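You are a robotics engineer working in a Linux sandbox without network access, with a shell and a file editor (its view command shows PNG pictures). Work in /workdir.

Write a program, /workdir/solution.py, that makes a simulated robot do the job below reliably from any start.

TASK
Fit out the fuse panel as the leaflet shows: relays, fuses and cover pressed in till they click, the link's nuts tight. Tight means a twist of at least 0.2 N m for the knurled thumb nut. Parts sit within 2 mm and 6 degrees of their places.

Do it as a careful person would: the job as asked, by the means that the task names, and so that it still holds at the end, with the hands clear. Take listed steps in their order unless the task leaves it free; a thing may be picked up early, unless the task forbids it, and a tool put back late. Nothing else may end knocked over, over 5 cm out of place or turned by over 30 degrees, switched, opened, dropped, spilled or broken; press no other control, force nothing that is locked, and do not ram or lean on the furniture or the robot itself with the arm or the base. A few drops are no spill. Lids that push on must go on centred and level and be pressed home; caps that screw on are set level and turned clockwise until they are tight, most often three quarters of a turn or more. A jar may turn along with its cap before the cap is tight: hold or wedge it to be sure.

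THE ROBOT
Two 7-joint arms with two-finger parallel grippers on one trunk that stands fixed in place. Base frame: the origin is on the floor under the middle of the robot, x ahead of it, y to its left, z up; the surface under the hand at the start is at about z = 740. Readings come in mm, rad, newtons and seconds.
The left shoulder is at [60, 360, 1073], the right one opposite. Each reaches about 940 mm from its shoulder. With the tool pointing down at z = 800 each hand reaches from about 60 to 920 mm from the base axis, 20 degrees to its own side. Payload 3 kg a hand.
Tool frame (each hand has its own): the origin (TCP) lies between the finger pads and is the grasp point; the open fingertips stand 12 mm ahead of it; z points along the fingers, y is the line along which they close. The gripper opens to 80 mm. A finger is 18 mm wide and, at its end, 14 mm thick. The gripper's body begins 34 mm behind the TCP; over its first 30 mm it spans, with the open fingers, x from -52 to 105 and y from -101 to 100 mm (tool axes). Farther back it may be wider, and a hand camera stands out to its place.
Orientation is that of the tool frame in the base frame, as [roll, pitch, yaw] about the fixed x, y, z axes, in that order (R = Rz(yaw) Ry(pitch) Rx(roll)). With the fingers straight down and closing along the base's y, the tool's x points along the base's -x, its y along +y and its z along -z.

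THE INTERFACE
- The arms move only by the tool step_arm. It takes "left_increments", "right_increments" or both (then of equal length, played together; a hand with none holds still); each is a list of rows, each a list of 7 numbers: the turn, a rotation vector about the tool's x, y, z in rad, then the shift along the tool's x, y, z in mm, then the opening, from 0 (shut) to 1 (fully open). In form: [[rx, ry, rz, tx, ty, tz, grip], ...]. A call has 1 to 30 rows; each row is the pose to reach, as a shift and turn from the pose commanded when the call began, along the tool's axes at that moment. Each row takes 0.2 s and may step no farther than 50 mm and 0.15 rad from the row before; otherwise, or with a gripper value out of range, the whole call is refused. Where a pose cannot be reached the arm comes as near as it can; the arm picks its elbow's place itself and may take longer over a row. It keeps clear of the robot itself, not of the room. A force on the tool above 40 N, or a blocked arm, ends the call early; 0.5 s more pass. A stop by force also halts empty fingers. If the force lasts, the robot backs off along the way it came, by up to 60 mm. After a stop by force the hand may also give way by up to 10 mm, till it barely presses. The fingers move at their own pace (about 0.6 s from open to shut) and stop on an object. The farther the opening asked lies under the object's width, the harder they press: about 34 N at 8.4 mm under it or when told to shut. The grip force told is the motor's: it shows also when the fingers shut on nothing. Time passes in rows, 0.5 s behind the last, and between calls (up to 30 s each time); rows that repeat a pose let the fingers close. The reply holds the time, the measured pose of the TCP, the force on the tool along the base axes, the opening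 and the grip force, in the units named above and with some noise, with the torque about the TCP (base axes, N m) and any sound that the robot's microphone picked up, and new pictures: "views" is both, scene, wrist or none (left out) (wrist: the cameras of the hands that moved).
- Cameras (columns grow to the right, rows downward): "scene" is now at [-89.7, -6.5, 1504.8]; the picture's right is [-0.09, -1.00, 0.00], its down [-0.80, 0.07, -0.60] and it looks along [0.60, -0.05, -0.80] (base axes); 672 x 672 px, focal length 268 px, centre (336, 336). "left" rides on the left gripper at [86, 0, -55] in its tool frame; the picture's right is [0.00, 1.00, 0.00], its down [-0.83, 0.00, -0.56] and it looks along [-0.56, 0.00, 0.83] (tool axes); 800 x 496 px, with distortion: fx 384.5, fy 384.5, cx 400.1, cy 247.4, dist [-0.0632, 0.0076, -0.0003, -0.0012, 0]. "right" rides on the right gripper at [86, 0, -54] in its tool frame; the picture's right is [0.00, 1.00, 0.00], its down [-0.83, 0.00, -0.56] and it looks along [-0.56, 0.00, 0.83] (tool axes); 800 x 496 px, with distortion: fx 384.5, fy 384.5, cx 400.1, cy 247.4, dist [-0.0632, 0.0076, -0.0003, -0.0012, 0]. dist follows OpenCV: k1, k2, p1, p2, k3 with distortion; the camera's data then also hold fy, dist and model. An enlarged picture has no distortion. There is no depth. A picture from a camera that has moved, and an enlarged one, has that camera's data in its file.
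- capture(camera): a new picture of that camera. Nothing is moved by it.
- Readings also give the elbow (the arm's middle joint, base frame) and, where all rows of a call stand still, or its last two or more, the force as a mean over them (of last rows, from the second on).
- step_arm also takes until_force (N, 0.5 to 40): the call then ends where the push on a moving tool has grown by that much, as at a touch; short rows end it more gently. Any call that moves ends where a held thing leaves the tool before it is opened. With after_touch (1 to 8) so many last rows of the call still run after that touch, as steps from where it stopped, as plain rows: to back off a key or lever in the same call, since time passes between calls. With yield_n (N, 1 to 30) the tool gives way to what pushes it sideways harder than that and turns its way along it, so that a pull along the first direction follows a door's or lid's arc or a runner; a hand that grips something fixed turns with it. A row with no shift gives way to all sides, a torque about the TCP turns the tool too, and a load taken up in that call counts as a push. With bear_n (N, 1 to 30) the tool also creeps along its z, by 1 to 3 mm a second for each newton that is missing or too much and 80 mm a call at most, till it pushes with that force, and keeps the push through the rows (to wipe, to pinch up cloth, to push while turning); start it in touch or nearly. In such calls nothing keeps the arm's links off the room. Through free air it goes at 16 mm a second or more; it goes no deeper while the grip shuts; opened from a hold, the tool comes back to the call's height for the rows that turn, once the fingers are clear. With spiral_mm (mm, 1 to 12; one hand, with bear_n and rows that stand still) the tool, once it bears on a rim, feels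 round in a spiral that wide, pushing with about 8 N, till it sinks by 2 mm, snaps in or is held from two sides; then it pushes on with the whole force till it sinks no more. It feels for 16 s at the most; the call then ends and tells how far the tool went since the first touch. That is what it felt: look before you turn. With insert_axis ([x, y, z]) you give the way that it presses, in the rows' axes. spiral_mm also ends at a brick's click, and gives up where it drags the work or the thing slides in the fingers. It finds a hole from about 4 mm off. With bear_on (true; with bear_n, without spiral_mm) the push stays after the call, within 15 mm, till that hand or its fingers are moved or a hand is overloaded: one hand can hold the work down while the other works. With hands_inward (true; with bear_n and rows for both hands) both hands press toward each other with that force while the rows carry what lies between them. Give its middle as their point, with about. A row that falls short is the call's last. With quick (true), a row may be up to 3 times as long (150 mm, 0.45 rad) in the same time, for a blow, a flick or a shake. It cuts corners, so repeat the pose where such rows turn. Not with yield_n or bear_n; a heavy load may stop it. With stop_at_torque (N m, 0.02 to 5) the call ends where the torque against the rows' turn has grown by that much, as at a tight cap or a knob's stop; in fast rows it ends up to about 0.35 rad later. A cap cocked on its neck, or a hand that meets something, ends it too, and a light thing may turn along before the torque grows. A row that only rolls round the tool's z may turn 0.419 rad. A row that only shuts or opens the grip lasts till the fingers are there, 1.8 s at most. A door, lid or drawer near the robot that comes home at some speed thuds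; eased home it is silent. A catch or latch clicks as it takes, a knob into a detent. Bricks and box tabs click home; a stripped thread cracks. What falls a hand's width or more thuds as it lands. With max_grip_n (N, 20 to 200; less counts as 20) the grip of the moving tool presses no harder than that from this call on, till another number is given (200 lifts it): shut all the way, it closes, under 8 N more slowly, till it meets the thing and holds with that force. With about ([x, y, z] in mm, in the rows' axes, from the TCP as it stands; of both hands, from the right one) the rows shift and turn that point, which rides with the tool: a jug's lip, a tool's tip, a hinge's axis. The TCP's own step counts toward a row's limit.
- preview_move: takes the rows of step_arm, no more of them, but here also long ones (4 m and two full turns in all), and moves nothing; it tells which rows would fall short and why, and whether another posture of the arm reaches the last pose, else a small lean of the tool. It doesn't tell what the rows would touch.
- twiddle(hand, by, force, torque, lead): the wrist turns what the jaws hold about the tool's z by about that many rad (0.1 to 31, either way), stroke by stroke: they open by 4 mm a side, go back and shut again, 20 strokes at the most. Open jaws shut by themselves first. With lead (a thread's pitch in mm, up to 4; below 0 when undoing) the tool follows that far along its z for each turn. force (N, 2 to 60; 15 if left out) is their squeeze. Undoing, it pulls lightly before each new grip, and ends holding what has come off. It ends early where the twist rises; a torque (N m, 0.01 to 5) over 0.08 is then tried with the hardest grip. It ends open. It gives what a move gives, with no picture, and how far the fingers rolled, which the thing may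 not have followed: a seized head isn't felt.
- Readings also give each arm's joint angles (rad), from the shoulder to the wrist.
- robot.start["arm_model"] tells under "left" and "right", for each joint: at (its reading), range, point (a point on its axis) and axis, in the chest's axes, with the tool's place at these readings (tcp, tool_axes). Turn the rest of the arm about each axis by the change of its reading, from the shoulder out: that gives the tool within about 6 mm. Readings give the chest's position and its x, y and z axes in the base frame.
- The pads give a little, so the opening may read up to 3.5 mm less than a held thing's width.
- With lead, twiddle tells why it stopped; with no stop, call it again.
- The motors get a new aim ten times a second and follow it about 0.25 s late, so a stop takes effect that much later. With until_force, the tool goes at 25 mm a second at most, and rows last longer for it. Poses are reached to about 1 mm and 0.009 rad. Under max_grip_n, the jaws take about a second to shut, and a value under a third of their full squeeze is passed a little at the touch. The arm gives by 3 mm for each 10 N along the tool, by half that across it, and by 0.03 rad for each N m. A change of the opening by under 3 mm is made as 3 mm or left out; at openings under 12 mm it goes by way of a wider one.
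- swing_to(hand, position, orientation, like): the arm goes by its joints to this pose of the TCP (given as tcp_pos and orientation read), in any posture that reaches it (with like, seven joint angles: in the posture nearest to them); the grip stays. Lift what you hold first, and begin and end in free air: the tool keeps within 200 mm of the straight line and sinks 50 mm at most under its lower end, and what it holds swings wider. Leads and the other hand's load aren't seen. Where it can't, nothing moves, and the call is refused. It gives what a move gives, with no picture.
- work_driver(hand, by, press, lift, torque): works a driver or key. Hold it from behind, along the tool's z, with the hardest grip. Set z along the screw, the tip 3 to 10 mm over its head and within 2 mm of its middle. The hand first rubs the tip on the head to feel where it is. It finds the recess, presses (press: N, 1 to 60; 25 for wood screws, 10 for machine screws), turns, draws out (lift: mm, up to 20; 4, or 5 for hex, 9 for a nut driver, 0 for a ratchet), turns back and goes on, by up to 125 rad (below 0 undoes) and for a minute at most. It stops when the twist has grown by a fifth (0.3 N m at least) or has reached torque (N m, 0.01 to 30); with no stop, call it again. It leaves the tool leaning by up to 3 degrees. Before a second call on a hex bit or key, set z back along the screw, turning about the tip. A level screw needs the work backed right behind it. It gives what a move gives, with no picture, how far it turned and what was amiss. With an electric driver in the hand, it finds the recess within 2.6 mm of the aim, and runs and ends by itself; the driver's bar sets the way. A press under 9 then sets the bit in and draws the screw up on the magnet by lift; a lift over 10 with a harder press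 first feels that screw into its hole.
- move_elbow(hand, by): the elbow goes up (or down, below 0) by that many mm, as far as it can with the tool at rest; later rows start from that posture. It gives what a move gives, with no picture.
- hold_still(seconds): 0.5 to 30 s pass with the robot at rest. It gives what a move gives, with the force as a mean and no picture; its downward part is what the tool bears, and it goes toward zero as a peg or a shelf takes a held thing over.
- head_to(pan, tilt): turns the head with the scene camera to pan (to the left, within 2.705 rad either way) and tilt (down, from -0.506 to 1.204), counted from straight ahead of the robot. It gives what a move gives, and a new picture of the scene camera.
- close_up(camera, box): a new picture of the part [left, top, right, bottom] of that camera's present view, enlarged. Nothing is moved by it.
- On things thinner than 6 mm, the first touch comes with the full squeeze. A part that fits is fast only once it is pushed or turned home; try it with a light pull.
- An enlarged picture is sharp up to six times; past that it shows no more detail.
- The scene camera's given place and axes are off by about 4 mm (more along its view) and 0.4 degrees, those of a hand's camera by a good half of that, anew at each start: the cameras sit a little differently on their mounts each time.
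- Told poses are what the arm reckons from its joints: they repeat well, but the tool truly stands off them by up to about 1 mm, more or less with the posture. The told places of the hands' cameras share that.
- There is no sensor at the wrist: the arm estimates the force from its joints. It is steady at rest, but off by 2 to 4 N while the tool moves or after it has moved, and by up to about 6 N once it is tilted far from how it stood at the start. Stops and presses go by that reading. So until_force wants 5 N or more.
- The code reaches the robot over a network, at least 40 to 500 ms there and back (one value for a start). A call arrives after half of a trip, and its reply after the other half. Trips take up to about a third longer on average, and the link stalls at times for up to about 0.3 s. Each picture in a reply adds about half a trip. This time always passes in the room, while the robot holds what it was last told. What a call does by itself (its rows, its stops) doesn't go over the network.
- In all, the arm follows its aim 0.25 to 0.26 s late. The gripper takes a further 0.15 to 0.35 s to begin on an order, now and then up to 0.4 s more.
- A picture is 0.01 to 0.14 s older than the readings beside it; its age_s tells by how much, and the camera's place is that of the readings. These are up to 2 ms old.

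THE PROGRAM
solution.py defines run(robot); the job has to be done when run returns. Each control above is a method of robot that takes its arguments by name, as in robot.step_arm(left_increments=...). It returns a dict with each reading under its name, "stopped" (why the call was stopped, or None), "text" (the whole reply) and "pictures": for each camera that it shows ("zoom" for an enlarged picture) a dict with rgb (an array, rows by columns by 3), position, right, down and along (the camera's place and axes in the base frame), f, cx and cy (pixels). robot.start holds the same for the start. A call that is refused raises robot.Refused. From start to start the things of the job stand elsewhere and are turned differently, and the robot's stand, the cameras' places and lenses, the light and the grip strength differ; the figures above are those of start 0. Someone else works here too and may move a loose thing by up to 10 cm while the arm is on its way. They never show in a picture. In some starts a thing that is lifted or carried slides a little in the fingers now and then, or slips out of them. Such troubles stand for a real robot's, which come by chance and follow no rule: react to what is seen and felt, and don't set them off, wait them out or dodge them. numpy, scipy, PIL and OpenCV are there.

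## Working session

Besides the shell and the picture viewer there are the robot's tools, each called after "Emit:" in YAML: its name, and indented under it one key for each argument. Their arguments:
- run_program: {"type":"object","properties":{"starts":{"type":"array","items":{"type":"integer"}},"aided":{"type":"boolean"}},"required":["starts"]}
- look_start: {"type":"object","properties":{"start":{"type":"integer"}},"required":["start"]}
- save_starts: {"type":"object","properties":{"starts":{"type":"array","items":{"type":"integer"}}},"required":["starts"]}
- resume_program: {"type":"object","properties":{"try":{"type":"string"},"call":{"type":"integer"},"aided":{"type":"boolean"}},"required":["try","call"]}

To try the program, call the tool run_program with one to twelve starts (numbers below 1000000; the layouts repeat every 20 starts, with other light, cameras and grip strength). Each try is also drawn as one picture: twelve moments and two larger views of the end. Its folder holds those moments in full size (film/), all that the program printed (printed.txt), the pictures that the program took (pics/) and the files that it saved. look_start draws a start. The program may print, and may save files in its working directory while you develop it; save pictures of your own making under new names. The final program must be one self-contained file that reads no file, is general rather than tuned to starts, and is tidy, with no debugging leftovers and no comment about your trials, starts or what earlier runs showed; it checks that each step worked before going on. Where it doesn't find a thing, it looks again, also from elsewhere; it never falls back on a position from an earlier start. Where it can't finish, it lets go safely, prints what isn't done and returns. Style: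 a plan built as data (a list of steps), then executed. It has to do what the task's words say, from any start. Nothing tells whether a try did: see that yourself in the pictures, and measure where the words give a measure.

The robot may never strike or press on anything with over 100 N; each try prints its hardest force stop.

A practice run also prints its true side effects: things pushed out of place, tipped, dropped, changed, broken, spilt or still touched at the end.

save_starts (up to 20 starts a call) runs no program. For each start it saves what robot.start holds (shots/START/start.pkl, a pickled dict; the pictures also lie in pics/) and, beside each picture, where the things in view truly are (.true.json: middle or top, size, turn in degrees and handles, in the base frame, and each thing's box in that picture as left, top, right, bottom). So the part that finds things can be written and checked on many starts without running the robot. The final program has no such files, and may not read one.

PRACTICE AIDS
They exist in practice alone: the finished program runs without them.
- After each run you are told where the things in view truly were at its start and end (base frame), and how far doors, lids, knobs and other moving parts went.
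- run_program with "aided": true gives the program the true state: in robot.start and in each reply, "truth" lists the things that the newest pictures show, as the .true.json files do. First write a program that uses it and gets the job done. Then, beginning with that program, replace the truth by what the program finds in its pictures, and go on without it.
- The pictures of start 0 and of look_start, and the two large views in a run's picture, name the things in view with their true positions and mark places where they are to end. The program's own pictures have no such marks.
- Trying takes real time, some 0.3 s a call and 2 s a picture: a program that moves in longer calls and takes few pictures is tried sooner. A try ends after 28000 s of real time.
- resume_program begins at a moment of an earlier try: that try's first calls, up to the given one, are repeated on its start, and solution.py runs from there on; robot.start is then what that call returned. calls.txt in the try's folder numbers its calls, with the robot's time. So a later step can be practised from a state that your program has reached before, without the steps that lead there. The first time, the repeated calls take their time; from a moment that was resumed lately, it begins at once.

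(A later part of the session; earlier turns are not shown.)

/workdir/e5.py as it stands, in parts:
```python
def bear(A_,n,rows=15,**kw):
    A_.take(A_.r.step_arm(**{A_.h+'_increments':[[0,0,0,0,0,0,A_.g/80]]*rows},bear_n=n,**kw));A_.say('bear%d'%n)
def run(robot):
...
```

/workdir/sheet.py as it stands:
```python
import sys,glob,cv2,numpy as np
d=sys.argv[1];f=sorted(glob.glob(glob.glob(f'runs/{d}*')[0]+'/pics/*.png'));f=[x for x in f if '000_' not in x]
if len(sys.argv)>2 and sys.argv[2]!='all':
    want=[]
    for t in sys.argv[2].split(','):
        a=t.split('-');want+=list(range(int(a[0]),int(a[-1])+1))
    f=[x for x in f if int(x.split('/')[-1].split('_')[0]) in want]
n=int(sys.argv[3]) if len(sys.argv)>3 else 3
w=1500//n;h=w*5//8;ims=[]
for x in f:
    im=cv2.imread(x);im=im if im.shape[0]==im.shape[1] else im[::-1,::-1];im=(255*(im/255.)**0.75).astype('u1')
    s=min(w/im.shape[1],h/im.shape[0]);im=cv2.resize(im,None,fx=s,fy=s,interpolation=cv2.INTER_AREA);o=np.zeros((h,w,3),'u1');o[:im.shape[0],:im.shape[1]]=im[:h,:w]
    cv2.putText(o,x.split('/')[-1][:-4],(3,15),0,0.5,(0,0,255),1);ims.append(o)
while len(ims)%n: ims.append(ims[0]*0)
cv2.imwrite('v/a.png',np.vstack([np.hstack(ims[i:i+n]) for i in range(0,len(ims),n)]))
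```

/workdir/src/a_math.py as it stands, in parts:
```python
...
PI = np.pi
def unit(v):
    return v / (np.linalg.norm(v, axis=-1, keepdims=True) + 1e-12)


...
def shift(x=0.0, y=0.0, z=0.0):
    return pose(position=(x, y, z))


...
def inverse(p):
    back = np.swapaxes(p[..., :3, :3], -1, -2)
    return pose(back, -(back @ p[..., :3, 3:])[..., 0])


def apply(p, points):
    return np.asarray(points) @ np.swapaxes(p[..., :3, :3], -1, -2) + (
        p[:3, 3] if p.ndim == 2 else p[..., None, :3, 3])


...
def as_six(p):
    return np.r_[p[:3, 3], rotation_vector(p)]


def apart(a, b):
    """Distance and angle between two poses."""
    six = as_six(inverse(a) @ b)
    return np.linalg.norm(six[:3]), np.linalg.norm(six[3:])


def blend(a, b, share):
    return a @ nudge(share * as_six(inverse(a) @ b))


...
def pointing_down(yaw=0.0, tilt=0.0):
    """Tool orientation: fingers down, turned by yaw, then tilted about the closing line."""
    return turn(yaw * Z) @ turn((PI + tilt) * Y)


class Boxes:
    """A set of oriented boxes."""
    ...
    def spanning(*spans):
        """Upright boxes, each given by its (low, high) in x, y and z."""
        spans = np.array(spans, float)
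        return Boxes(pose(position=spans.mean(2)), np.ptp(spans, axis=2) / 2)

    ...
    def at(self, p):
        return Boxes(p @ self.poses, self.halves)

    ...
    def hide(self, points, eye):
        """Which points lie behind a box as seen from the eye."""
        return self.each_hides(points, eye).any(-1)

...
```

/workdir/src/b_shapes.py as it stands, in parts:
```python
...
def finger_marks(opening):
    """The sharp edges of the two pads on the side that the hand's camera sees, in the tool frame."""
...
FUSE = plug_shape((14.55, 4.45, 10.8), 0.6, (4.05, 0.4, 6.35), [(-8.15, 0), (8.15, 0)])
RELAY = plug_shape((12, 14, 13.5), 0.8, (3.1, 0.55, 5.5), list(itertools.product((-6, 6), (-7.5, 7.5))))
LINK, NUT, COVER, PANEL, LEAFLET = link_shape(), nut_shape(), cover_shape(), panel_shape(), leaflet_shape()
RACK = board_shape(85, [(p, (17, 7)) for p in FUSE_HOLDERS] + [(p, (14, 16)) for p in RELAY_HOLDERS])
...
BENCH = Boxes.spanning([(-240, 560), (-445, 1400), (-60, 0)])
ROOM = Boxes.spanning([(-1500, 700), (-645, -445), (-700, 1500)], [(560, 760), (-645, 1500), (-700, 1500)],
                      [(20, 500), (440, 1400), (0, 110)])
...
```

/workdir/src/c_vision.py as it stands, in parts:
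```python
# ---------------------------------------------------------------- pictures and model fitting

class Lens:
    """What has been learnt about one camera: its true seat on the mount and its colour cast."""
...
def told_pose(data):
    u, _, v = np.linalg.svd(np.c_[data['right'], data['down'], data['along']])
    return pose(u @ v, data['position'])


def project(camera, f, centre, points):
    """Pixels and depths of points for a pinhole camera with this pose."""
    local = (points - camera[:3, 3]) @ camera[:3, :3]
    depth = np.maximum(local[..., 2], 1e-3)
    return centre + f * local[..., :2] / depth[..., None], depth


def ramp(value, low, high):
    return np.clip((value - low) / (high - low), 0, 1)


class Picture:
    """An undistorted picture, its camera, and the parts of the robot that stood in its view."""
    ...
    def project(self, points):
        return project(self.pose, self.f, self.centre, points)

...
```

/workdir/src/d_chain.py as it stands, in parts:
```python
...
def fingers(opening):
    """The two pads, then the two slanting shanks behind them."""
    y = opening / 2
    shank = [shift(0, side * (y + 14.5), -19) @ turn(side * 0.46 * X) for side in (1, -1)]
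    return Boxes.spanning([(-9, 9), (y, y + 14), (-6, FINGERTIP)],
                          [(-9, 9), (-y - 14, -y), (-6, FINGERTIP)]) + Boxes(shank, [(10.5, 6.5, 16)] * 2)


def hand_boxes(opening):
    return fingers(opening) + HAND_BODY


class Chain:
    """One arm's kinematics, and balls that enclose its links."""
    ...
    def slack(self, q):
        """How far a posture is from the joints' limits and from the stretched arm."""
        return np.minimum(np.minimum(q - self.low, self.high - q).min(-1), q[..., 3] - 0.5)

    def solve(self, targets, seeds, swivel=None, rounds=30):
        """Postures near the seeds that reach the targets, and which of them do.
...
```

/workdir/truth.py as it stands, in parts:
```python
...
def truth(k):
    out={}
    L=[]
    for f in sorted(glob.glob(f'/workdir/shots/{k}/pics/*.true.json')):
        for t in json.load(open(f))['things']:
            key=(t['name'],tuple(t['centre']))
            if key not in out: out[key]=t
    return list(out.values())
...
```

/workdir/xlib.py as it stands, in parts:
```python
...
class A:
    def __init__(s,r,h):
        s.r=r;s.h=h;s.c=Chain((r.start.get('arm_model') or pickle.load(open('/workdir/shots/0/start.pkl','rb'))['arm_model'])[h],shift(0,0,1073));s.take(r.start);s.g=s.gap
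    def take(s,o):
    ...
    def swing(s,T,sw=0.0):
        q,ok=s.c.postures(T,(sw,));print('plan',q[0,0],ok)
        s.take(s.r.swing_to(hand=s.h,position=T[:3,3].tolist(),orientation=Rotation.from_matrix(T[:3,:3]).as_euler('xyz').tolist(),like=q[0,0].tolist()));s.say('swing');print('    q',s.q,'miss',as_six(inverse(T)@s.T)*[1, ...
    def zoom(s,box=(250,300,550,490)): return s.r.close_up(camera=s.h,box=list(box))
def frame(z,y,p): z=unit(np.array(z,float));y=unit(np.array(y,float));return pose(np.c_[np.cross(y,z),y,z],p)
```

```bash
cd /workdir && cat > src/e_arms.py <<'EOF'
# ---------------------------------------------------------------- moving the arms

class Setback(Exception):
    """Something did not work out; the step is taken up again from what is seen then."""


STAND = Boxes.spanning([(-350, 190), (-520, 520), (0, 745)], [(-140, -40), (-50, 50), (745, 1560)])
SHUT, WIDE = 0.0, 80.0
OUT_OF_REACH = 1e3


def raised(p, by):
    return shift(z=by) @ p


def backed(tool, by):
    return tool @ shift(z=-by)


class Camera:
    """One of the three cameras."""

    def __init__(self, cell, name):
        data = cell.robot.start['pictures'][name]
        self.cell, self.name, self.lens = cell, name, Lens()
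        self.f, self.centre = data['f'], np.array([data['cx'], data['cy']])
        self.size = np.array(data['rgb'].shape[1::-1])
        self.barrel = data['dist'][0] if 'dist' in data else 0.0
        self.first_pose = told_pose(data)

    def pose(self):
        return self.first_pose

    def close_up(self, points):
        """An enlarged picture that just takes in these points."""
        slant = project(self.pose(), 1.0, 0.0, points)[0].clip(-1.5, 1.5)
        pixels = self.centre + self.f * slant * (1 + self.barrel * (slant ** 2).sum(1, keepdims=True))
        low, high = pixels.min(0).clip(0, self.size), pixels.max(0).clip(0, self.size)
        half = self.size / 2 * np.clip(((high - low) / self.size).max(), 1 / 6, 0.96)
        middle = np.clip((low + high) / 2, half + 1, self.size - half - 1)
        box = np.r_[middle - half, middle + half].round().astype(int).tolist()
        data = self.cell.robot.close_up(camera=self.name, box=box)['pictures']['zoom']
        return Picture(data, self.lens, self.cell.robot_boxes(self))

    def picture_of(self, centre, radius, height=20.0):
        """A close-up of a round patch of about that height."""
        angles = np.arange(8) * PI / 4
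        return self.close_up(centre + np.c_[radius * np.cos(angles), radius * np.sin(angles), [height, -height] * 4])


class HandCamera(Camera):
    def __init__(self, arm):
        super().__init__(arm.cell, arm.name)
        self.arm = arm
        self.mount = inverse(arm.tool) @ self.first_pose

    def pose(self):
        return self.arm.tool @ self.mount

    def tool_in(self, picture):
        return picture.told @ inverse(self.mount)

    def calibrate(self):
        """Learn how the camera really sits, from where it sees the open fingers."""
        arm = self.arm
        marks = finger_marks(arm.gap)
        pictures = [self.picture_of(apply(arm.tool, (0, side * (arm.gap / 2 + 6), 0)), 18, 12) for side in (1, -1)]
        for picture in pictures:
            picture.robot_boxes = Boxes()
        tool = self.tool_in(pictures[0])
        guesses = [tool @ shift(x, y) for x in (-2.5, 0, 2.5) for y in (-2.5, 0, 2.5)]
        best = fit(marks, guesses, pictures, windows=(2, 1.5, 1) + FINE, freedom=(3, 3, 3, 0.005, 0.005, 0.005),
                   slop=0.01)[0]
        if best.support < 0.4:
            raise Setback(f'the {self.name} camera does not make out its fingers')
        self.lens.error = inverse(pictures[0].told) @ tool @ inverse(best.pose) @ pictures[0].told


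class Arm:
    """One arm: its readings, what it holds, and moves that keep clear of everything known."""

    def __init__(self, cell, name):
        start = cell.robot.start
        self.cell, self.name, self.side = cell, name, 1 if name == 'left' else -1
        self.chain = Chain(start['arm_model'][name], pose(np.transpose(start['chest axes']), start['chest position']))
        self.read(start)
        self.opening = self.gap
        self.camera = HandCamera(self)
        self.load = self.grip = self.other = None
        self.parking = shift(330, 330 * self.side, 1020) @ pointing_down()

    def read(self, reply):
        orientation = Rotation.from_euler('xyz', reply[f'{self.name}_orientation']).as_matrix()
        self.tool = pose(orientation, reply[f'{self.name}_tcp_pos'])
        self.joints = np.array(reply[f'{self.name}_joint angles'])
        self.gap, self.force = reply[f'{self.name}_finger_gap'], np.array(reply[f'{self.name}_ft_force'])

    def boxes(self):
        """The hand and its load, in the tool frame."""
        load = self.load.kind.shape.solid.at(inverse(self.grip)) if self.load else Boxes()
        return hand_boxes(self.gap) + load

    def link_clearance(self, joints, with_other=True):
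        """For each posture, how far the links keep from the room, the leaflet and the other arm."""
        balls, radius = self.chain.balls(joints), self.chain.ball_radius
        big = self.cell.furniture()
        if with_other:
            big += self.other.boxes().at(self.other.tool)
        clear = (big.distance(balls) - radius).min(1)
        if with_other:
            theirs = self.other.chain.balls(self.other.joints)[0]
            clear = np.minimum(clear, ball_gaps(balls, theirs, radius))
        return clear

    def clearance(self, joints):
        """For each posture, how far the whole arm and its load keep from everything."""
        tools, other = self.chain.tools(joints), self.other
        things = self.cell.obstacles() + other.boxes().at(other.tool)
        hand = self.boxes()
        theirs = apply(inverse(tools), other.chain.balls(other.joints)[0])
        return np.min([hand.gaps(things, tools, far=25).min(1), self.link_clearance(joints),
                       (hand.distance(theirs) - other.chain.ball_radius).min(1)], axis=0)

    def postures(self, targets, with_other=False):
        """The best posture for each target, and its cost: low for an easy one with room to spare."""
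        joints, usable = self.chain.postures(targets, SWIVELS)
        clear = self.link_clearance(joints.reshape(-1, 7), with_other).reshape(usable.shape)
        cost = (0.3 * np.abs(SWIVELS) + ramp(clear, 60, 0) ** 2 * 2 + ramp(self.chain.slack(joints), 0.45, 0.1) ** 2
                + OUT_OF_REACH * (~usable | (clear < 10)))
        best = np.arange(len(cost)), cost.argmin(1)
        return joints[best], cost[best]

    def way_is_clear(self, a, b):
        clear = self.clearance(np.linspace(a, b, 3 + int(np.abs(a - b).max() / 0.05)))
        return clear.min() > max(1.0, min(20.0, 0.8 * clear[0], 0.8 * clear[-1]))

    def ways_to(self, goal):
        """Series of postures that end at the goal, the shortest first."""
        ends = np.array([self.joints, goal] * 2)
        tools = self.chain.tools(ends)
        middle = blend(pose(position=tools[0, :3, 3]), pose(position=tools[1, :3, 3]), 0.5)[:3, 3]
        aims = np.array([raised(tools[0], 70), raised(tools[1], 70), backed(tools[2], 110), backed(tools[3], 110)])
        beside, reached = self.chain.solve(aims, ends)
        reached &= self.chain.slack(beside) > 0.05
        homes, cost = self.postures([shift(0.5 * middle[0] + 210, 0.5 * middle[1] + 100 * self.side, 1000)
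                                     @ pointing_down(yaw) for yaw in (0, 1.5, -1.5)] + [self.parking], True)
        stages = [beside[::2][reached[::2]], homes[cost < OUT_OF_REACH], beside[1::2][reached[1::2]]]
        ways = [[self.joints] + [q for q in chosen if q is not None] + [goal]
                for chosen in itertools.product(*([None, *stage] for stage in stages))]
        return sorted(ways, key=lambda way: np.linalg.norm(np.diff(way, axis=0), axis=1).sum() + 0.3 * len(way))

    def swing(self, target, joints, tries=2):
        orientation = Rotation.from_matrix(target[:3, :3]).as_euler('xyz')
        try:
            reply = self.cell.call('swing_to', hand=self.name, position=target[:3, 3].tolist(),
                                   orientation=orientation.tolist(), like=joints.tolist())
        except self.cell.robot.Refused as refusal:
            if not tries:
                raise Setback(f'the {self.name} arm cannot swing there: {refusal}')
            halfway = (self.joints + joints) / 2
            self.swing(self.chain.tools(halfway)[0], halfway, tries - 1)
            return self.swing(target, joints, tries - 1)
        if reply['stopped']:
            raise Setback(f'the {self.name} arm was stopped: {reply["stopped"]}')

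    def travel(self, target, joints=None):
        """Go through free air to the target."""
        if joints is None:
            (joints,), (cost,) = self.postures([target], True)
            if cost >= OUT_OF_REACH:
                raise Setback(f'the {self.name} arm has no posture for its next pose')
        checked = {}
        for way in self.ways_to(joints):
            for a, b in zip(way, way[1:]):
                key = a.tobytes() + b.tobytes()
                if key not in checked:
                    checked[key] = self.way_is_clear(a, b)
                if not checked[key]:
                    break
            else:
                for between in way[1:-1]:
                    self.swing(self.chain.tools(between)[0], between)
                return self.swing(target, joints)
        raise Setback(f'the {self.name} arm finds no clear way')

    def park(self):
        if apart(self.tool, self.parking)[0] > 10:
            self.travel(self.parking)

    def play(self, sixes, **options):
        """Run rows, given as shifts and turns of the tool from its present aim."""
        rows = [[*map(float, six[3:]), *map(float, six[:3]), float(self.opening / WIDE)] for six in sixes]
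        return self.cell.call('step_arm', **{f'{self.name}_increments': rows}, **options)

    def glide(self, target, step=25.0, **options):
        """Go straight to the target; True unless something ended the move early."""
        distance, angle = apart(self.tool, target)
        count = int(np.clip(np.ceil(max(distance / step, angle / 0.1)), 1, 30))
        whole = as_six(inverse(self.tool) @ target)
        return not self.play([whole * (k + 1) / count for k in range(count)], **options)['stopped']

    def settle(self, target, within=0.6, tries=3):
        """Correct the small miss that a move leaves."""
        for _ in range(tries):
            miss = target[:3, 3] - self.tool[:3, 3]
            if np.linalg.norm(miss) < within:
                return
            self.glide(shift(*0.7 * miss) @ self.tool)

    def set_fingers(self, opening):
        self.opening = float(np.clip(opening, SHUT, WIDE))
        self.play([np.zeros(6)])

    def bear(self, force, way, rows=8, circle=0.0):
        """Push along `way` with this force; go round in a circle meanwhile, or else give way sideways."""
        axis = self.tool[:3, :3].T @ way
        if not circle:
            return self.play(np.zeros((rows, 6)), bear_n=force, yield_n=2, insert_axis=axis.tolist())
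        across = unit(np.cross(axis, Y))
        angles = np.linspace(0, 3 * PI, rows - 1)[:, None]
        ring = circle * (np.cos(angles) * across + np.sin(angles) * np.cross(axis, across))
        return self.play(np.r_[np.c_[ring, 0 * ring], np.zeros((1, 6))], bear_n=force, insert_axis=axis.tolist())

    def viewpoints(self, centre, distance):
        """Tool poses from which the camera sees the point, with postures and costs."""
        tools = []
        for yaw, (tilt, slant), more in itertools.product(np.arange(12) * PI / 6, VIEW_ANGLES, (1.0, 1.35, 2.0)):
            sight = distance * more * np.array([-np.sin(slant), 0, np.cos(slant)])
            tool = pointing_down(yaw, tilt)
            tools.append(shift(*(centre - apply(tool, self.camera.mount[:3, 3] + sight))) @ tool)
        tools = np.array(tools)
        joints, cost = self.postures(tools, True)
        eyes, things = apply(tools, self.camera.mount[None, :3, 3])[:, 0], self.cell.obstacles()
        cost += 2.5 * (np.linalg.norm(eyes - centre, axis=1) / distance - 1)
        cost += OUT_OF_REACH * (self.boxes().gaps(things, tools).min(1) < 22)
        cost += 3.0 * np.array([things.hide(centre[None] + 8 * Z, eye)[0] for eye in eyes])
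        return tools, joints, cost, unit(eyes - centre)


def ball_gaps(balls, theirs, radius):
    gaps = np.linalg.norm(balls[..., :, None, :] - theirs[..., None, :, :], axis=-1) - radius[:, None] - radius
    return gaps.min((-1, -2))


SWIVELS = (0.0, 0.35, -0.35, 0.75, -0.75)
VIEW_ANGLES = ((0.0, 0.45), (-0.3, 0.5))  # the tool's tilt, and the angle of the line of sight to the tool's axis


EOF
python - <<'EOF'
exec(open('/workdir/src/a_math.py').read())
np.set_printoptions(precision=2,suppress=True)
print(pointing_down(0,0.3)[:3,:3]); print(pointing_down(0,-0.3)[:3,:3])
EOF
```

```text
[[-0.96  0.   -0.3 ]
 [ 0.    1.    0.  ]
 [ 0.3   0.   -0.96]]
[[-0.96  0.    0.3 ]
 [ 0.    1.    0.  ]
 [-0.3   0.   -0.96]]
```

```bash
cd /workdir && cat > dev_survey.py <<'EOF'
import pickle,time
class Cell:
    def __init__(self, robot):
        self.robot=robot; self.truth={}
        self.arms=[Arm(self,'left'),Arm(self,'right')]
        self.arms[0].other,self.arms[1].other=self.arms[::-1]
        self.scene=Camera(self,'scene');self.panel=None
    def call(self,control,**arguments):
        reply=getattr(self.robot,control)(**arguments)
        for arm in self.arms: arm.read(reply)
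        return reply
    def robot_boxes(self,camera):
        out=Boxes()
        for arm in self.arms:
            out+=(fingers(arm.gap) if camera is arm.camera else arm.boxes()).at(arm.tool)
        return out
    def furniture(self):
        if self.panel is None: return STAND
        return STAND+(BENCH+ROOM+Boxes.spanning([(140,350),(-320,180),(0,270)])).at(self.panel)
    def obstacles(self):
        if self.panel is None: return STAND
        return self.furniture()+Boxes.spanning([(-200,200),(-440,440),(0,45)]).at(self.panel)
    def look_round(self,arm,centres,radius,distance,count):
        arm.other.park()
        tools,joints,cost,directions=arm.viewpoints(np.mean(centres,axis=0),distance)
        alike=np.zeros(len(cost));pictures=[]
        for _ in range(count):
            k=np.argmin(cost+4*alike+0.15*np.linalg.norm(joints-arm.joints,axis=1))
            arm.travel(tools[k],joints[k])
            print(arm.name,tools[k][:3,3].round(),directions[k].round(2),cost[k].round(2),'dq',np.abs(arm.joints-joints[k]).max().round(2))
            pictures+=[arm.camera.picture_of(c,radius) for c in centres]
            alike=np.maximum(alike,ramp(directions@directions[k],0.7,1))
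        return pictures
def run(robot):
    cell=Cell(robot);out={}
    rc=robot.close_up
    def spy(**kw):
        r=rc(**kw)
        for t in r.get('truth',[]): cell.truth[(t['name'],tuple(t['centre']))]=t
        return r
    class R:
        def __getattr__(s,k): return spy if k=='close_up' else getattr(robot,k)
    cell.robot=R()
    for arm in cell.arms:
        arm.park()
    for arm in cell.arms:
        ps=[arm.camera.picture_of(apply(arm.tool,(0,side*(arm.gap/2+6),0)),18,12) for side in (1,-1)]
        out['fingers',arm.name]=dict(pictures=ps,gap=arm.gap,mount=arm.camera.mount)
    out['scene0']=[cell.scene.picture_of(np.array([650,-120,750.]),380)]
    p=[t for t in cell.truth.values() if t['name']=='fuse panel plate'][0]
    cell.panel=shift(p['centre'][0],p['centre'][1],740)
    out['panel']=cell.panel
    out['scene']=[cell.scene.picture_of(apply(cell.panel,(0,y,10)),210) for y in (260,0,-260)]
    out['left']=cell.look_round(cell.arms[0],apply(cell.panel,[(-75,245,12),(95,225,12)]),115,270,3)
    out['right']=cell.look_round(cell.arms[1],apply(cell.panel,[(-80,-280,12),(70,-280,12)]),125,270,3)
    out['mid']=cell.look_round(cell.arms[1],apply(cell.panel,[(40,0,12)]),150,260,2)
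    out['truth']=list(cell.truth.values())
    def plain(x):
        if isinstance(x,Picture): return dict(rgb=x.rgb,told=x.told,f=x.f,centre=x.centre,boxes=(x.robot_boxes.poses,x.robot_boxes.halves))
        if isinstance(x,list): return [plain(y) for y in x]
        if isinstance(x,dict): return {k:plain(v) for k,v in x.items()}
        return x
    pickle.dump(plain(out),open('survey.pkl','wb'))
EOF
cat src/a_math.py src/b_shapes.py src/c_vision.py src/d_chain.py src/e_arms.py dev_survey.py > solution.py && time python -c "
exec(open('solution.py').read())
print(len(FUSE.points),len(RELAY.points),len(NUT.points),len(PANEL.points),len(RACK.points))"
```

```text
156 224 325 956 732
real	0m0.536s
user	0m0.579s
sys	0m0.064s
```

Emit:
run_program:
  starts: [0,15]
  aided: true

```text
start 0: the program crashed; ended at 5 s after 2 calls; force stops 0; side effects: none; picture: runs/013_start0/film.png
truly, at the start (base frame, mm): copper battery link middle [517.0, -287.0, 752.0], turned -106.0 degrees; black plug-in relay middle [742.0, 30.0, 752.0], turned 131.0 degrees; blue plug-in relay middle [505.0, 130.0, 758.0], turned -51.0 degrees; grey plug-in relay middle [716.0, 177.0, 758.0], turned -164.0 degrees; green blade fuse middle [642.0, 65.0, 750.0], turned -95.0 degrees; yellow blade fuse middle [497.0, 194.0, 750.0], turned 180.0 degrees; red blade fuse middle [620.0, 203.0, 764.0], turned -90.0 degrees; yellow blade fuse middle [655.0, 130.0, 750.0], turned 63.0 degrees; orange blade fuse middle [550.0, 153.0, 764.0], turned -90.0 degrees; green blade fuse middle [643.0, 236.0, 750.0], turned 101.0 degrees; knurled thumb nut middle [494.0, -423.0, 757.0], turned -173.0 degrees; knurled thumb nut middle [591.0, -319.0, 757.0], turned 115.0 degrees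; clear fuse cover middle [689.0, -405.0, 761.0], turned -53.0 degrees; fuse rack board middle [610.0, 153.0, 750.0], turned -90.0 degrees; fuse panel plate middle [630.0, -90.0, 755.0], turned -90.0 degrees; link parts board middle [600.0, -376.0, 743.0], turned -89.0 degrees
truly, at the end (base frame, mm): copper battery link middle [517.0, -287.0, 752.0], turned -106.0 degrees; black plug-in relay middle [742.0, 30.0, 752.0], turned 131.0 degrees; blue plug-in relay middle [505.0, 130.0, 758.0], turned -51.0 degrees; grey plug-in relay middle [716.0, 177.0, 758.0], turned -164.0 degrees; green blade fuse middle [642.0, 65.0, 750.0], turned -95.0 degrees; yellow blade fuse middle [497.0, 194.0, 750.0], turned 180.0 degrees; red blade fuse middle [620.0, 203.0, 764.0], turned -90.0 degrees; yellow blade fuse middle [655.0, 130.0, 750.0], turned 63.0 degrees; orange blade fuse middle [550.0, 153.0, 764.0], turned -90.0 degrees; green blade fuse middle [643.0, 236.0, 750.0], turned 101.0 degrees; knurled thumb nut middle [494.0, -423.0, 757.0], turned -173.0 degrees; knurled thumb nut middle [591.0, -319.0, 757.0], turned 115.0 degrees; clear fuse cover middle [689.0, -405.0, 761.0], turned -53.0 degrees; link parts board middle [600.0, -376.0, 743.0], turned -89.0 degrees; fuse rack board middle [610.0, 153.0, 750.0], turned -90.0 degrees; fuse panel plate middle [630.0, -90.0, 755.0], turned -90.0 degrees
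Traceback (most recent call last):
  File "solution.py", line 1009, in run
    arm.park()
    ~~~~~~~~^^
  File "solution.py", line 904, in park
    self.travel(self.parking)
    ~~~~~~~~~~~^^^^^^^^^^^^^^
  File "solution.py", line 899, in travel
    return self.swing(target, joints)
           ~~~~~~~~~~^^^^^^^^^^^^^^^^
  File "solution.py", line 880, in swing
    raise Setback(f'the {self.name} arm was stopped: {reply["stopped"]}')
<run_path>.Setback: the right arm was stopped: stopped (right hand): the arm was blocked (forearm on something outside); the commanded pose is now the measured one

start 15: the program crashed; ended at 7 s after 2 calls; force stops 0; side effects: none; picture: runs/013_start15/film.png
truly, at the start (base frame, mm): copper battery link middle [675.0, -419.0, 752.0], turned 57.0 degrees; black plug-in relay middle [885.0, 87.0, 752.0], turned 3.0 degrees; blue plug-in relay middle [874.0, 244.0, 756.0], turned 112.0 degrees; grey plug-in relay middle [899.0, 128.0, 752.0], turned 12.0 degrees; green blade fuse middle [731.0, 235.0, 750.0], turned 72.0 degrees; yellow blade fuse middle [681.0, 223.0, 750.0], turned 63.0 degrees; red blade fuse middle [769.0, 198.0, 764.0], turned -90.0 degrees; yellow blade fuse middle [659.0, 120.0, 750.0], turned 148.0 degrees; orange blade fuse middle [664.0, 160.0, 750.0], turned 118.0 degrees; green blade fuse middle [684.0, 66.0, 750.0], turned -86.0 degrees; knurled thumb nut middle [796.0, -486.0, 751.0], turned -101.0 degrees; knurled thumb nut middle [715.0, -283.0, 757.0], turned -87.0 degrees; clear fuse cover middle [832.0, -337.0, 761.0], turned -76.0 degrees; link parts board middle [762.0, -346.0, 743.0], turned -98.0 degrees; fuse panel plate middle [780.0, -90.0, 755.0], turned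 -90.0 degrees
truly, at the end (base frame, mm): copper battery link middle [675.0, -419.0, 752.0], turned 57.0 degrees; black plug-in relay middle [885.0, 87.0, 752.0], turned 3.0 degrees; blue plug-in relay middle [874.0, 244.0, 756.0], turned 112.0 degrees; grey plug-in relay middle [899.0, 128.0, 752.0], turned 12.0 degrees; green blade fuse middle [731.0, 235.0, 750.0], turned 72.0 degrees; yellow blade fuse middle [681.0, 223.0, 750.0], turned 63.0 degrees; red blade fuse middle [769.0, 198.0, 764.0], turned -90.0 degrees; yellow blade fuse middle [659.0, 120.0, 750.0], turned 148.0 degrees; orange blade fuse middle [664.0, 160.0, 750.0], turned 118.0 degrees; green blade fuse middle [684.0, 66.0, 750.0], turned -86.0 degrees; knurled thumb nut middle [796.0, -486.0, 751.0], turned -101.0 degrees; knurled thumb nut middle [715.0, -283.0, 757.0], turned -87.0 degrees; clear fuse cover middle [832.0, -337.0, 761.0], turned -76.0 degrees
Traceback (most recent call last):
  File "solution.py", line 1009, in run
    arm.park()
    ~~~~~~~~^^
  File "solution.py", line 904, in park
    self.travel(self.parking)
    ~~~~~~~~~~~^^^^^^^^^^^^^^
  File "solution.py", line 899, in travel
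    return self.swing(target, joints)
           ~~~~~~~~~~^^^^^^^^^^^^^^^^
  File "solution.py", line 880, in swing
    raise Setback(f'the {self.name} arm was stopped: {reply["stopped"]}')
<run_path>.Setback: the right arm was stopped: stopped (right hand): the arm was blocked (forearm on something outside); the commanded pose is now the measured one
```

```bash
cd /workdir; ls runs
```

```text
002_start0
003_start0
004_start0
005_start0
006_start0
007_start0
008_start0
009_start16
010_start16
011_start16
012_start16
013_start0
013_start15
```

```bash
cd /workdir && cat runs/013_start0/calls.txt; python - <<'EOF'
import pickle
exec(open('solution.py').read())
np.set_printoptions(precision=2,suppress=True,linewidth=170)
class R: start=pickle.load(open('shots/0/start.pkl','rb'))
c=Cell(R())
a=c.arms[1]
j,u=a.chain.postures([a.parking],SWIVELS);print(j,u,a.chain.slack(j),a.link_clearance(j[0]))
print(a.postures([a.parking],True), a.chain.low,a.chain.high)
for q in j[0]: print((a.chain.balls(q)[0][:,1]-a.chain.ball_radius).round())
EOF
```

```text
1 2.2 s swing_to
2 5.2 s swing_to
[[[ 0.11 -0.89 -0.    2.95 -0.    1.08  0.11]
  [-0.21 -0.93  0.34  2.94  0.3   1.12 -0.14]
  [ 0.43 -0.93 -0.34  2.94 -0.3   1.12  0.36]
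  [-0.54 -1.08  0.66  2.92  0.6   1.26 -0.4 ]
  [ 0.76 -1.08 -0.66  2.92 -0.6   1.26  0.62]]] [[False False False  True  True]] [[0.08 0.09 0.09 0.12 0.12]] [214.55 125.54 279.83  31.09 310.33]
(array([[ 0.76, -1.08, -0.66,  2.92, -0.6 ,  1.26,  0.62]]), array([1.11])) [-2.86 -1.73 -2.86  0.1  -2.86 -0.58 -3.65] [2.86 1.73 2.86 3.04 2.86 3.12 2.08]
[-443. -449. -389. -498. -433. -427. -401. -326. -304. -320. -373. -399. -384. -384.]
[-404. -370. -300. -406. -340. -348. -336. -274. -267. -299. -351. -377. -384. -384.]
[-483. -527. -481. -584. -525. -504. -467. -381. -345. -346. -395. -419. -384. -384.]
[-358. -278. -205. -296. -237. -261. -265. -221. -234. -282. -331. -354. -384. -384.]
[-526. -614. -587. -672. -623. -587. -537. -444. -393. -376. -419. -439. -384. -384.]
```

View /workdir/runs/013_start0/film.png

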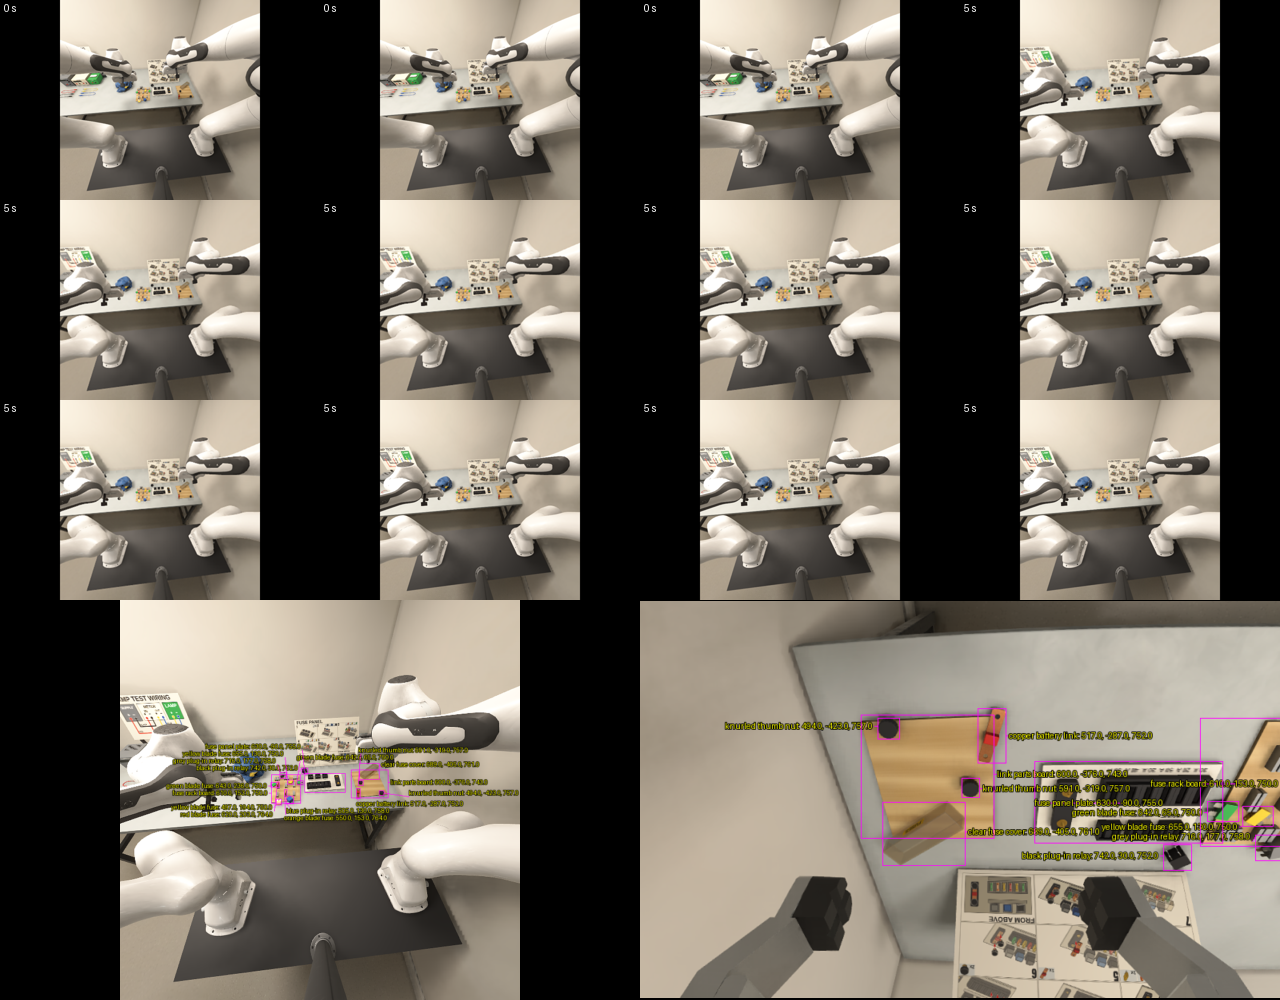

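```bash
cd /workdir && sed -i 's/shift(330, 330 \* self.side, 1020)/shift(420, 335 * self.side, 1030)/' src/e_arms.py && python - <<'EOF'
s=open('src/e_arms.py').read()
s=s.replace("SHUT, WIDE = 0.0","UNSEEN_ROOM = Boxes.spanning([(-900, 1500), (-900, -530), (0, 2000)], [(250, 1500), (-900, 900), (0, 850)])\nSHUT, WIDE = 0.0")
open('src/e_arms.py','w').write(s)
s=open('dev_survey.py').read()
s=s.replace("if self.panel is None: return STAND","if self.panel is None: return STAND+UNSEEN_ROOM")
open('dev_survey.py','w').write(s)
EOF
cat src/a_math.py src/b_shapes.py src/c_vision.py src/d_chain.py src/e_arms.py dev_survey.py > solution.py; python - <<'EOF'
import pickle
exec(open('solution.py').read())
np.set_printoptions(precision=2,suppress=True,linewidth=170)
class R: start=pickle.load(open('shots/0/start.pkl','rb'))
c=Cell(R())
for a in c.arms: print(a.postures([a.parking],True))
EOF
```

```text
(array([[ 0.07, -0.53, -0.  ,  2.71,  0.  ,  0.97,  0.07]]), array([0.12]))
(array([[-0.48, -0.62,  0.54,  2.7 ,  0.35,  1.02, -0.22]]), array([0.2]))
```

Emit:
run_program:
  starts: [0,15]
  aided: true

```text
start 0: the program ran to its end; ended at 52 s after 35 calls; force stops 0; side effects: none; picture: runs/014_start0/film.png
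truly, at the start (base frame, mm): copper battery link middle [517.0, -287.0, 752.0], turned -106.0 degrees; black plug-in relay middle [742.0, 30.0, 752.0], turned 131.0 degrees; blue plug-in relay middle [505.0, 130.0, 758.0], turned -51.0 degrees; grey plug-in relay middle [716.0, 177.0, 758.0], turned -164.0 degrees; green blade fuse middle [642.0, 65.0, 750.0], turned -95.0 degrees; yellow blade fuse middle [497.0, 194.0, 750.0], turned 180.0 degrees; red blade fuse middle [620.0, 203.0, 764.0], turned -90.0 degrees; yellow blade fuse middle [655.0, 130.0, 750.0], turned 63.0 degrees; orange blade fuse middle [550.0, 153.0, 764.0], turned -90.0 degrees; green blade fuse middle [643.0, 236.0, 750.0], turned 101.0 degrees; knurled thumb nut middle [494.0, -423.0, 757.0], turned -173.0 degrees; knurled thumb nut middle [591.0, -319.0, 757.0], turned 115.0 degrees; clear fuse cover middle [689.0, -405.0, 761.0], turned -53.0 degrees; fuse rack board middle [610.0, 153.0, 750.0], turned -90.0 degrees; fuse panel plate middle [630.0, -90.0, 755.0], turned -90.0 degrees; link parts board middle [600.0, -376.0, 743.0], turned -89.0 degrees
truly, at the end (base frame, mm): copper battery link middle [517.0, -287.0, 752.0], turned -106.0 degrees; black plug-in relay middle [742.0, 30.0, 752.0], turned 131.0 degrees; blue plug-in relay middle [505.0, 130.0, 758.0], turned -51.0 degrees; grey plug-in relay middle [716.0, 177.0, 758.0], turned -164.0 degrees; green blade fuse middle [642.0, 65.0, 750.0], turned -95.0 degrees; yellow blade fuse middle [497.0, 194.0, 750.0], turned 180.0 degrees; red blade fuse middle [620.0, 203.0, 764.0], turned -90.0 degrees; yellow blade fuse middle [655.0, 130.0, 750.0], turned 63.0 degrees; orange blade fuse middle [550.0, 153.0, 764.0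], turned -90.0 degrees; green blade fuse middle [643.0, 236.0, 750.0], turned 101.0 degrees; knurled thumb nut middle [494.0, -423.0, 757.0], turned -173.0 degrees; knurled thumb nut middle [591.0, -319.0, 757.0], turned 115.0 degrees; clear fuse cover middle [689.0, -405.0, 761.0], turned -53.0 degrees; fuse panel plate middle [630.0, -90.0, 755.0], turned -90.0 degrees; link parts board middle [600.0, -376.0, 743.0], turned -89.0 degrees; fuse panel leaflet middle [888.0, -142.0, 873.0], turned -90.0 degrees
left [612. 161. 940.] [-0.38  0.22  0.9 ] 3.0 dq 0.02
left [688. 228. 913.] [0.36 0.62 0.7 ] 3.0 dq 0.04
left [656. 117. 940.] [ 0.22 -0.38  0.9 ] 3.32 dq 0.02
right [ 594. -370.  941.] [-0.43  0.    0.9 ] 3.01 dq 0.01
right [ 652. -385.  941.] [ 0.38 -0.22  0.9 ] 3.05 dq 0.04
right [ 625. -275.  914.] [0.   0.72 0.7 ] 3.21 dq 0.01
right [594. -46. 907.] [-0.62  0.36  0.7 ] 3.0 dq 0.01
right [ 626. -166.  907.] [-0.36 -0.62  0.7 ] 3.0 dq 0.04

start 15: the program crashed; ended at 6 s after 7 calls; force stops 0; side effects: none; picture: runs/014_start15/film.png
truly, at the start (base frame, mm): copper battery link middle [675.0, -419.0, 752.0], turned 57.0 degrees; black plug-in relay middle [885.0, 87.0, 752.0], turned 3.0 degrees; blue plug-in relay middle [874.0, 244.0, 756.0], turned 112.0 degrees; grey plug-in relay middle [899.0, 128.0, 752.0], turned 12.0 degrees; green blade fuse middle [731.0, 235.0, 750.0], turned 72.0 degrees; yellow blade fuse middle [681.0, 223.0, 750.0], turned 63.0 degrees; red blade fuse middle [769.0, 198.0, 764.0], turned -90.0 degrees; yellow blade fuse middle [659.0, 120.0, 750.0], turned 148.0 degrees; orange blade fuse middle [664.0, 160.0, 750.0], turned 118.0 degrees; green blade fuse middle [684.0, 66.0, 750.0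], turned -86.0 degrees; knurled thumb nut middle [796.0, -486.0, 751.0], turned -101.0 degrees; knurled thumb nut middle [715.0, -283.0, 757.0], turned -87.0 degrees; clear fuse cover middle [832.0, -337.0, 761.0], turned -76.0 degrees; link parts board middle [762.0, -346.0, 743.0], turned -98.0 degrees; fuse panel plate middle [780.0, -90.0, 755.0], turned -90.0 degrees
truly, at the end (base frame, mm): copper battery link middle [675.0, -419.0, 752.0], turned 57.0 degrees; black plug-in relay middle [885.0, 87.0, 752.0], turned 3.0 degrees; blue plug-in relay middle [874.0, 244.0, 756.0], turned 112.0 degrees; grey plug-in relay middle [899.0, 128.0, 752.0], turned 12.0 degrees; green blade fuse middle [731.0, 235.0, 750.0], turned 72.0 degrees; yellow blade fuse middle [681.0, 223.0, 750.0], turned 63.0 degrees; red blade fuse middle [769.0, 198.0, 764.0], turned -90.0 degrees; yellow blade fuse middle [659.0, 120.0, 750.0], turned 148.0 degrees; orange blade fuse middle [664.0, 160.0, 750.0], turned 118.0 degrees; green blade fuse middle [684.0, 66.0, 750.0], turned -86.0 degrees; knurled thumb nut middle [796.0, -486.0, 751.0], turned -101.0 degrees; knurled thumb nut middle [715.0, -283.0, 757.0], turned -87.0 degrees; clear fuse cover middle [832.0, -337.0, 761.0], turned -76.0 degrees; link parts board middle [762.0, -346.0, 743.0], turned -98.0 degrees
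Traceback (most recent call last):
  File "solution.py", line 1015, in run
    p=[t for t in cell.truth.values() if t['name']=='fuse panel plate'][0]
      ~~~~~~~~~~~~~~~~~~~~~~~~~~~~~~~~~~~~~~~~~~~~~~~~~~~~~~~~~~~~~~~~~^^^
IndexError: list index out of range
```

```bash
cd /workdir; python sheet.py 014_start15 all 5
```

```text
(no output)
```

View /workdir/v/a.png

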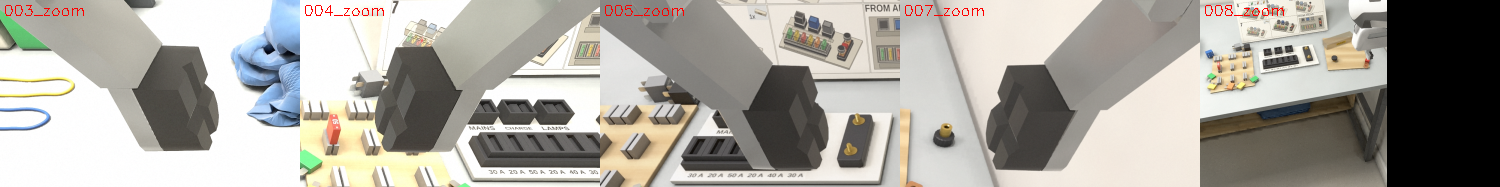

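```bash
cd /workdir && python sheet.py 014_start0 all 4
```

```text
(no output)
```

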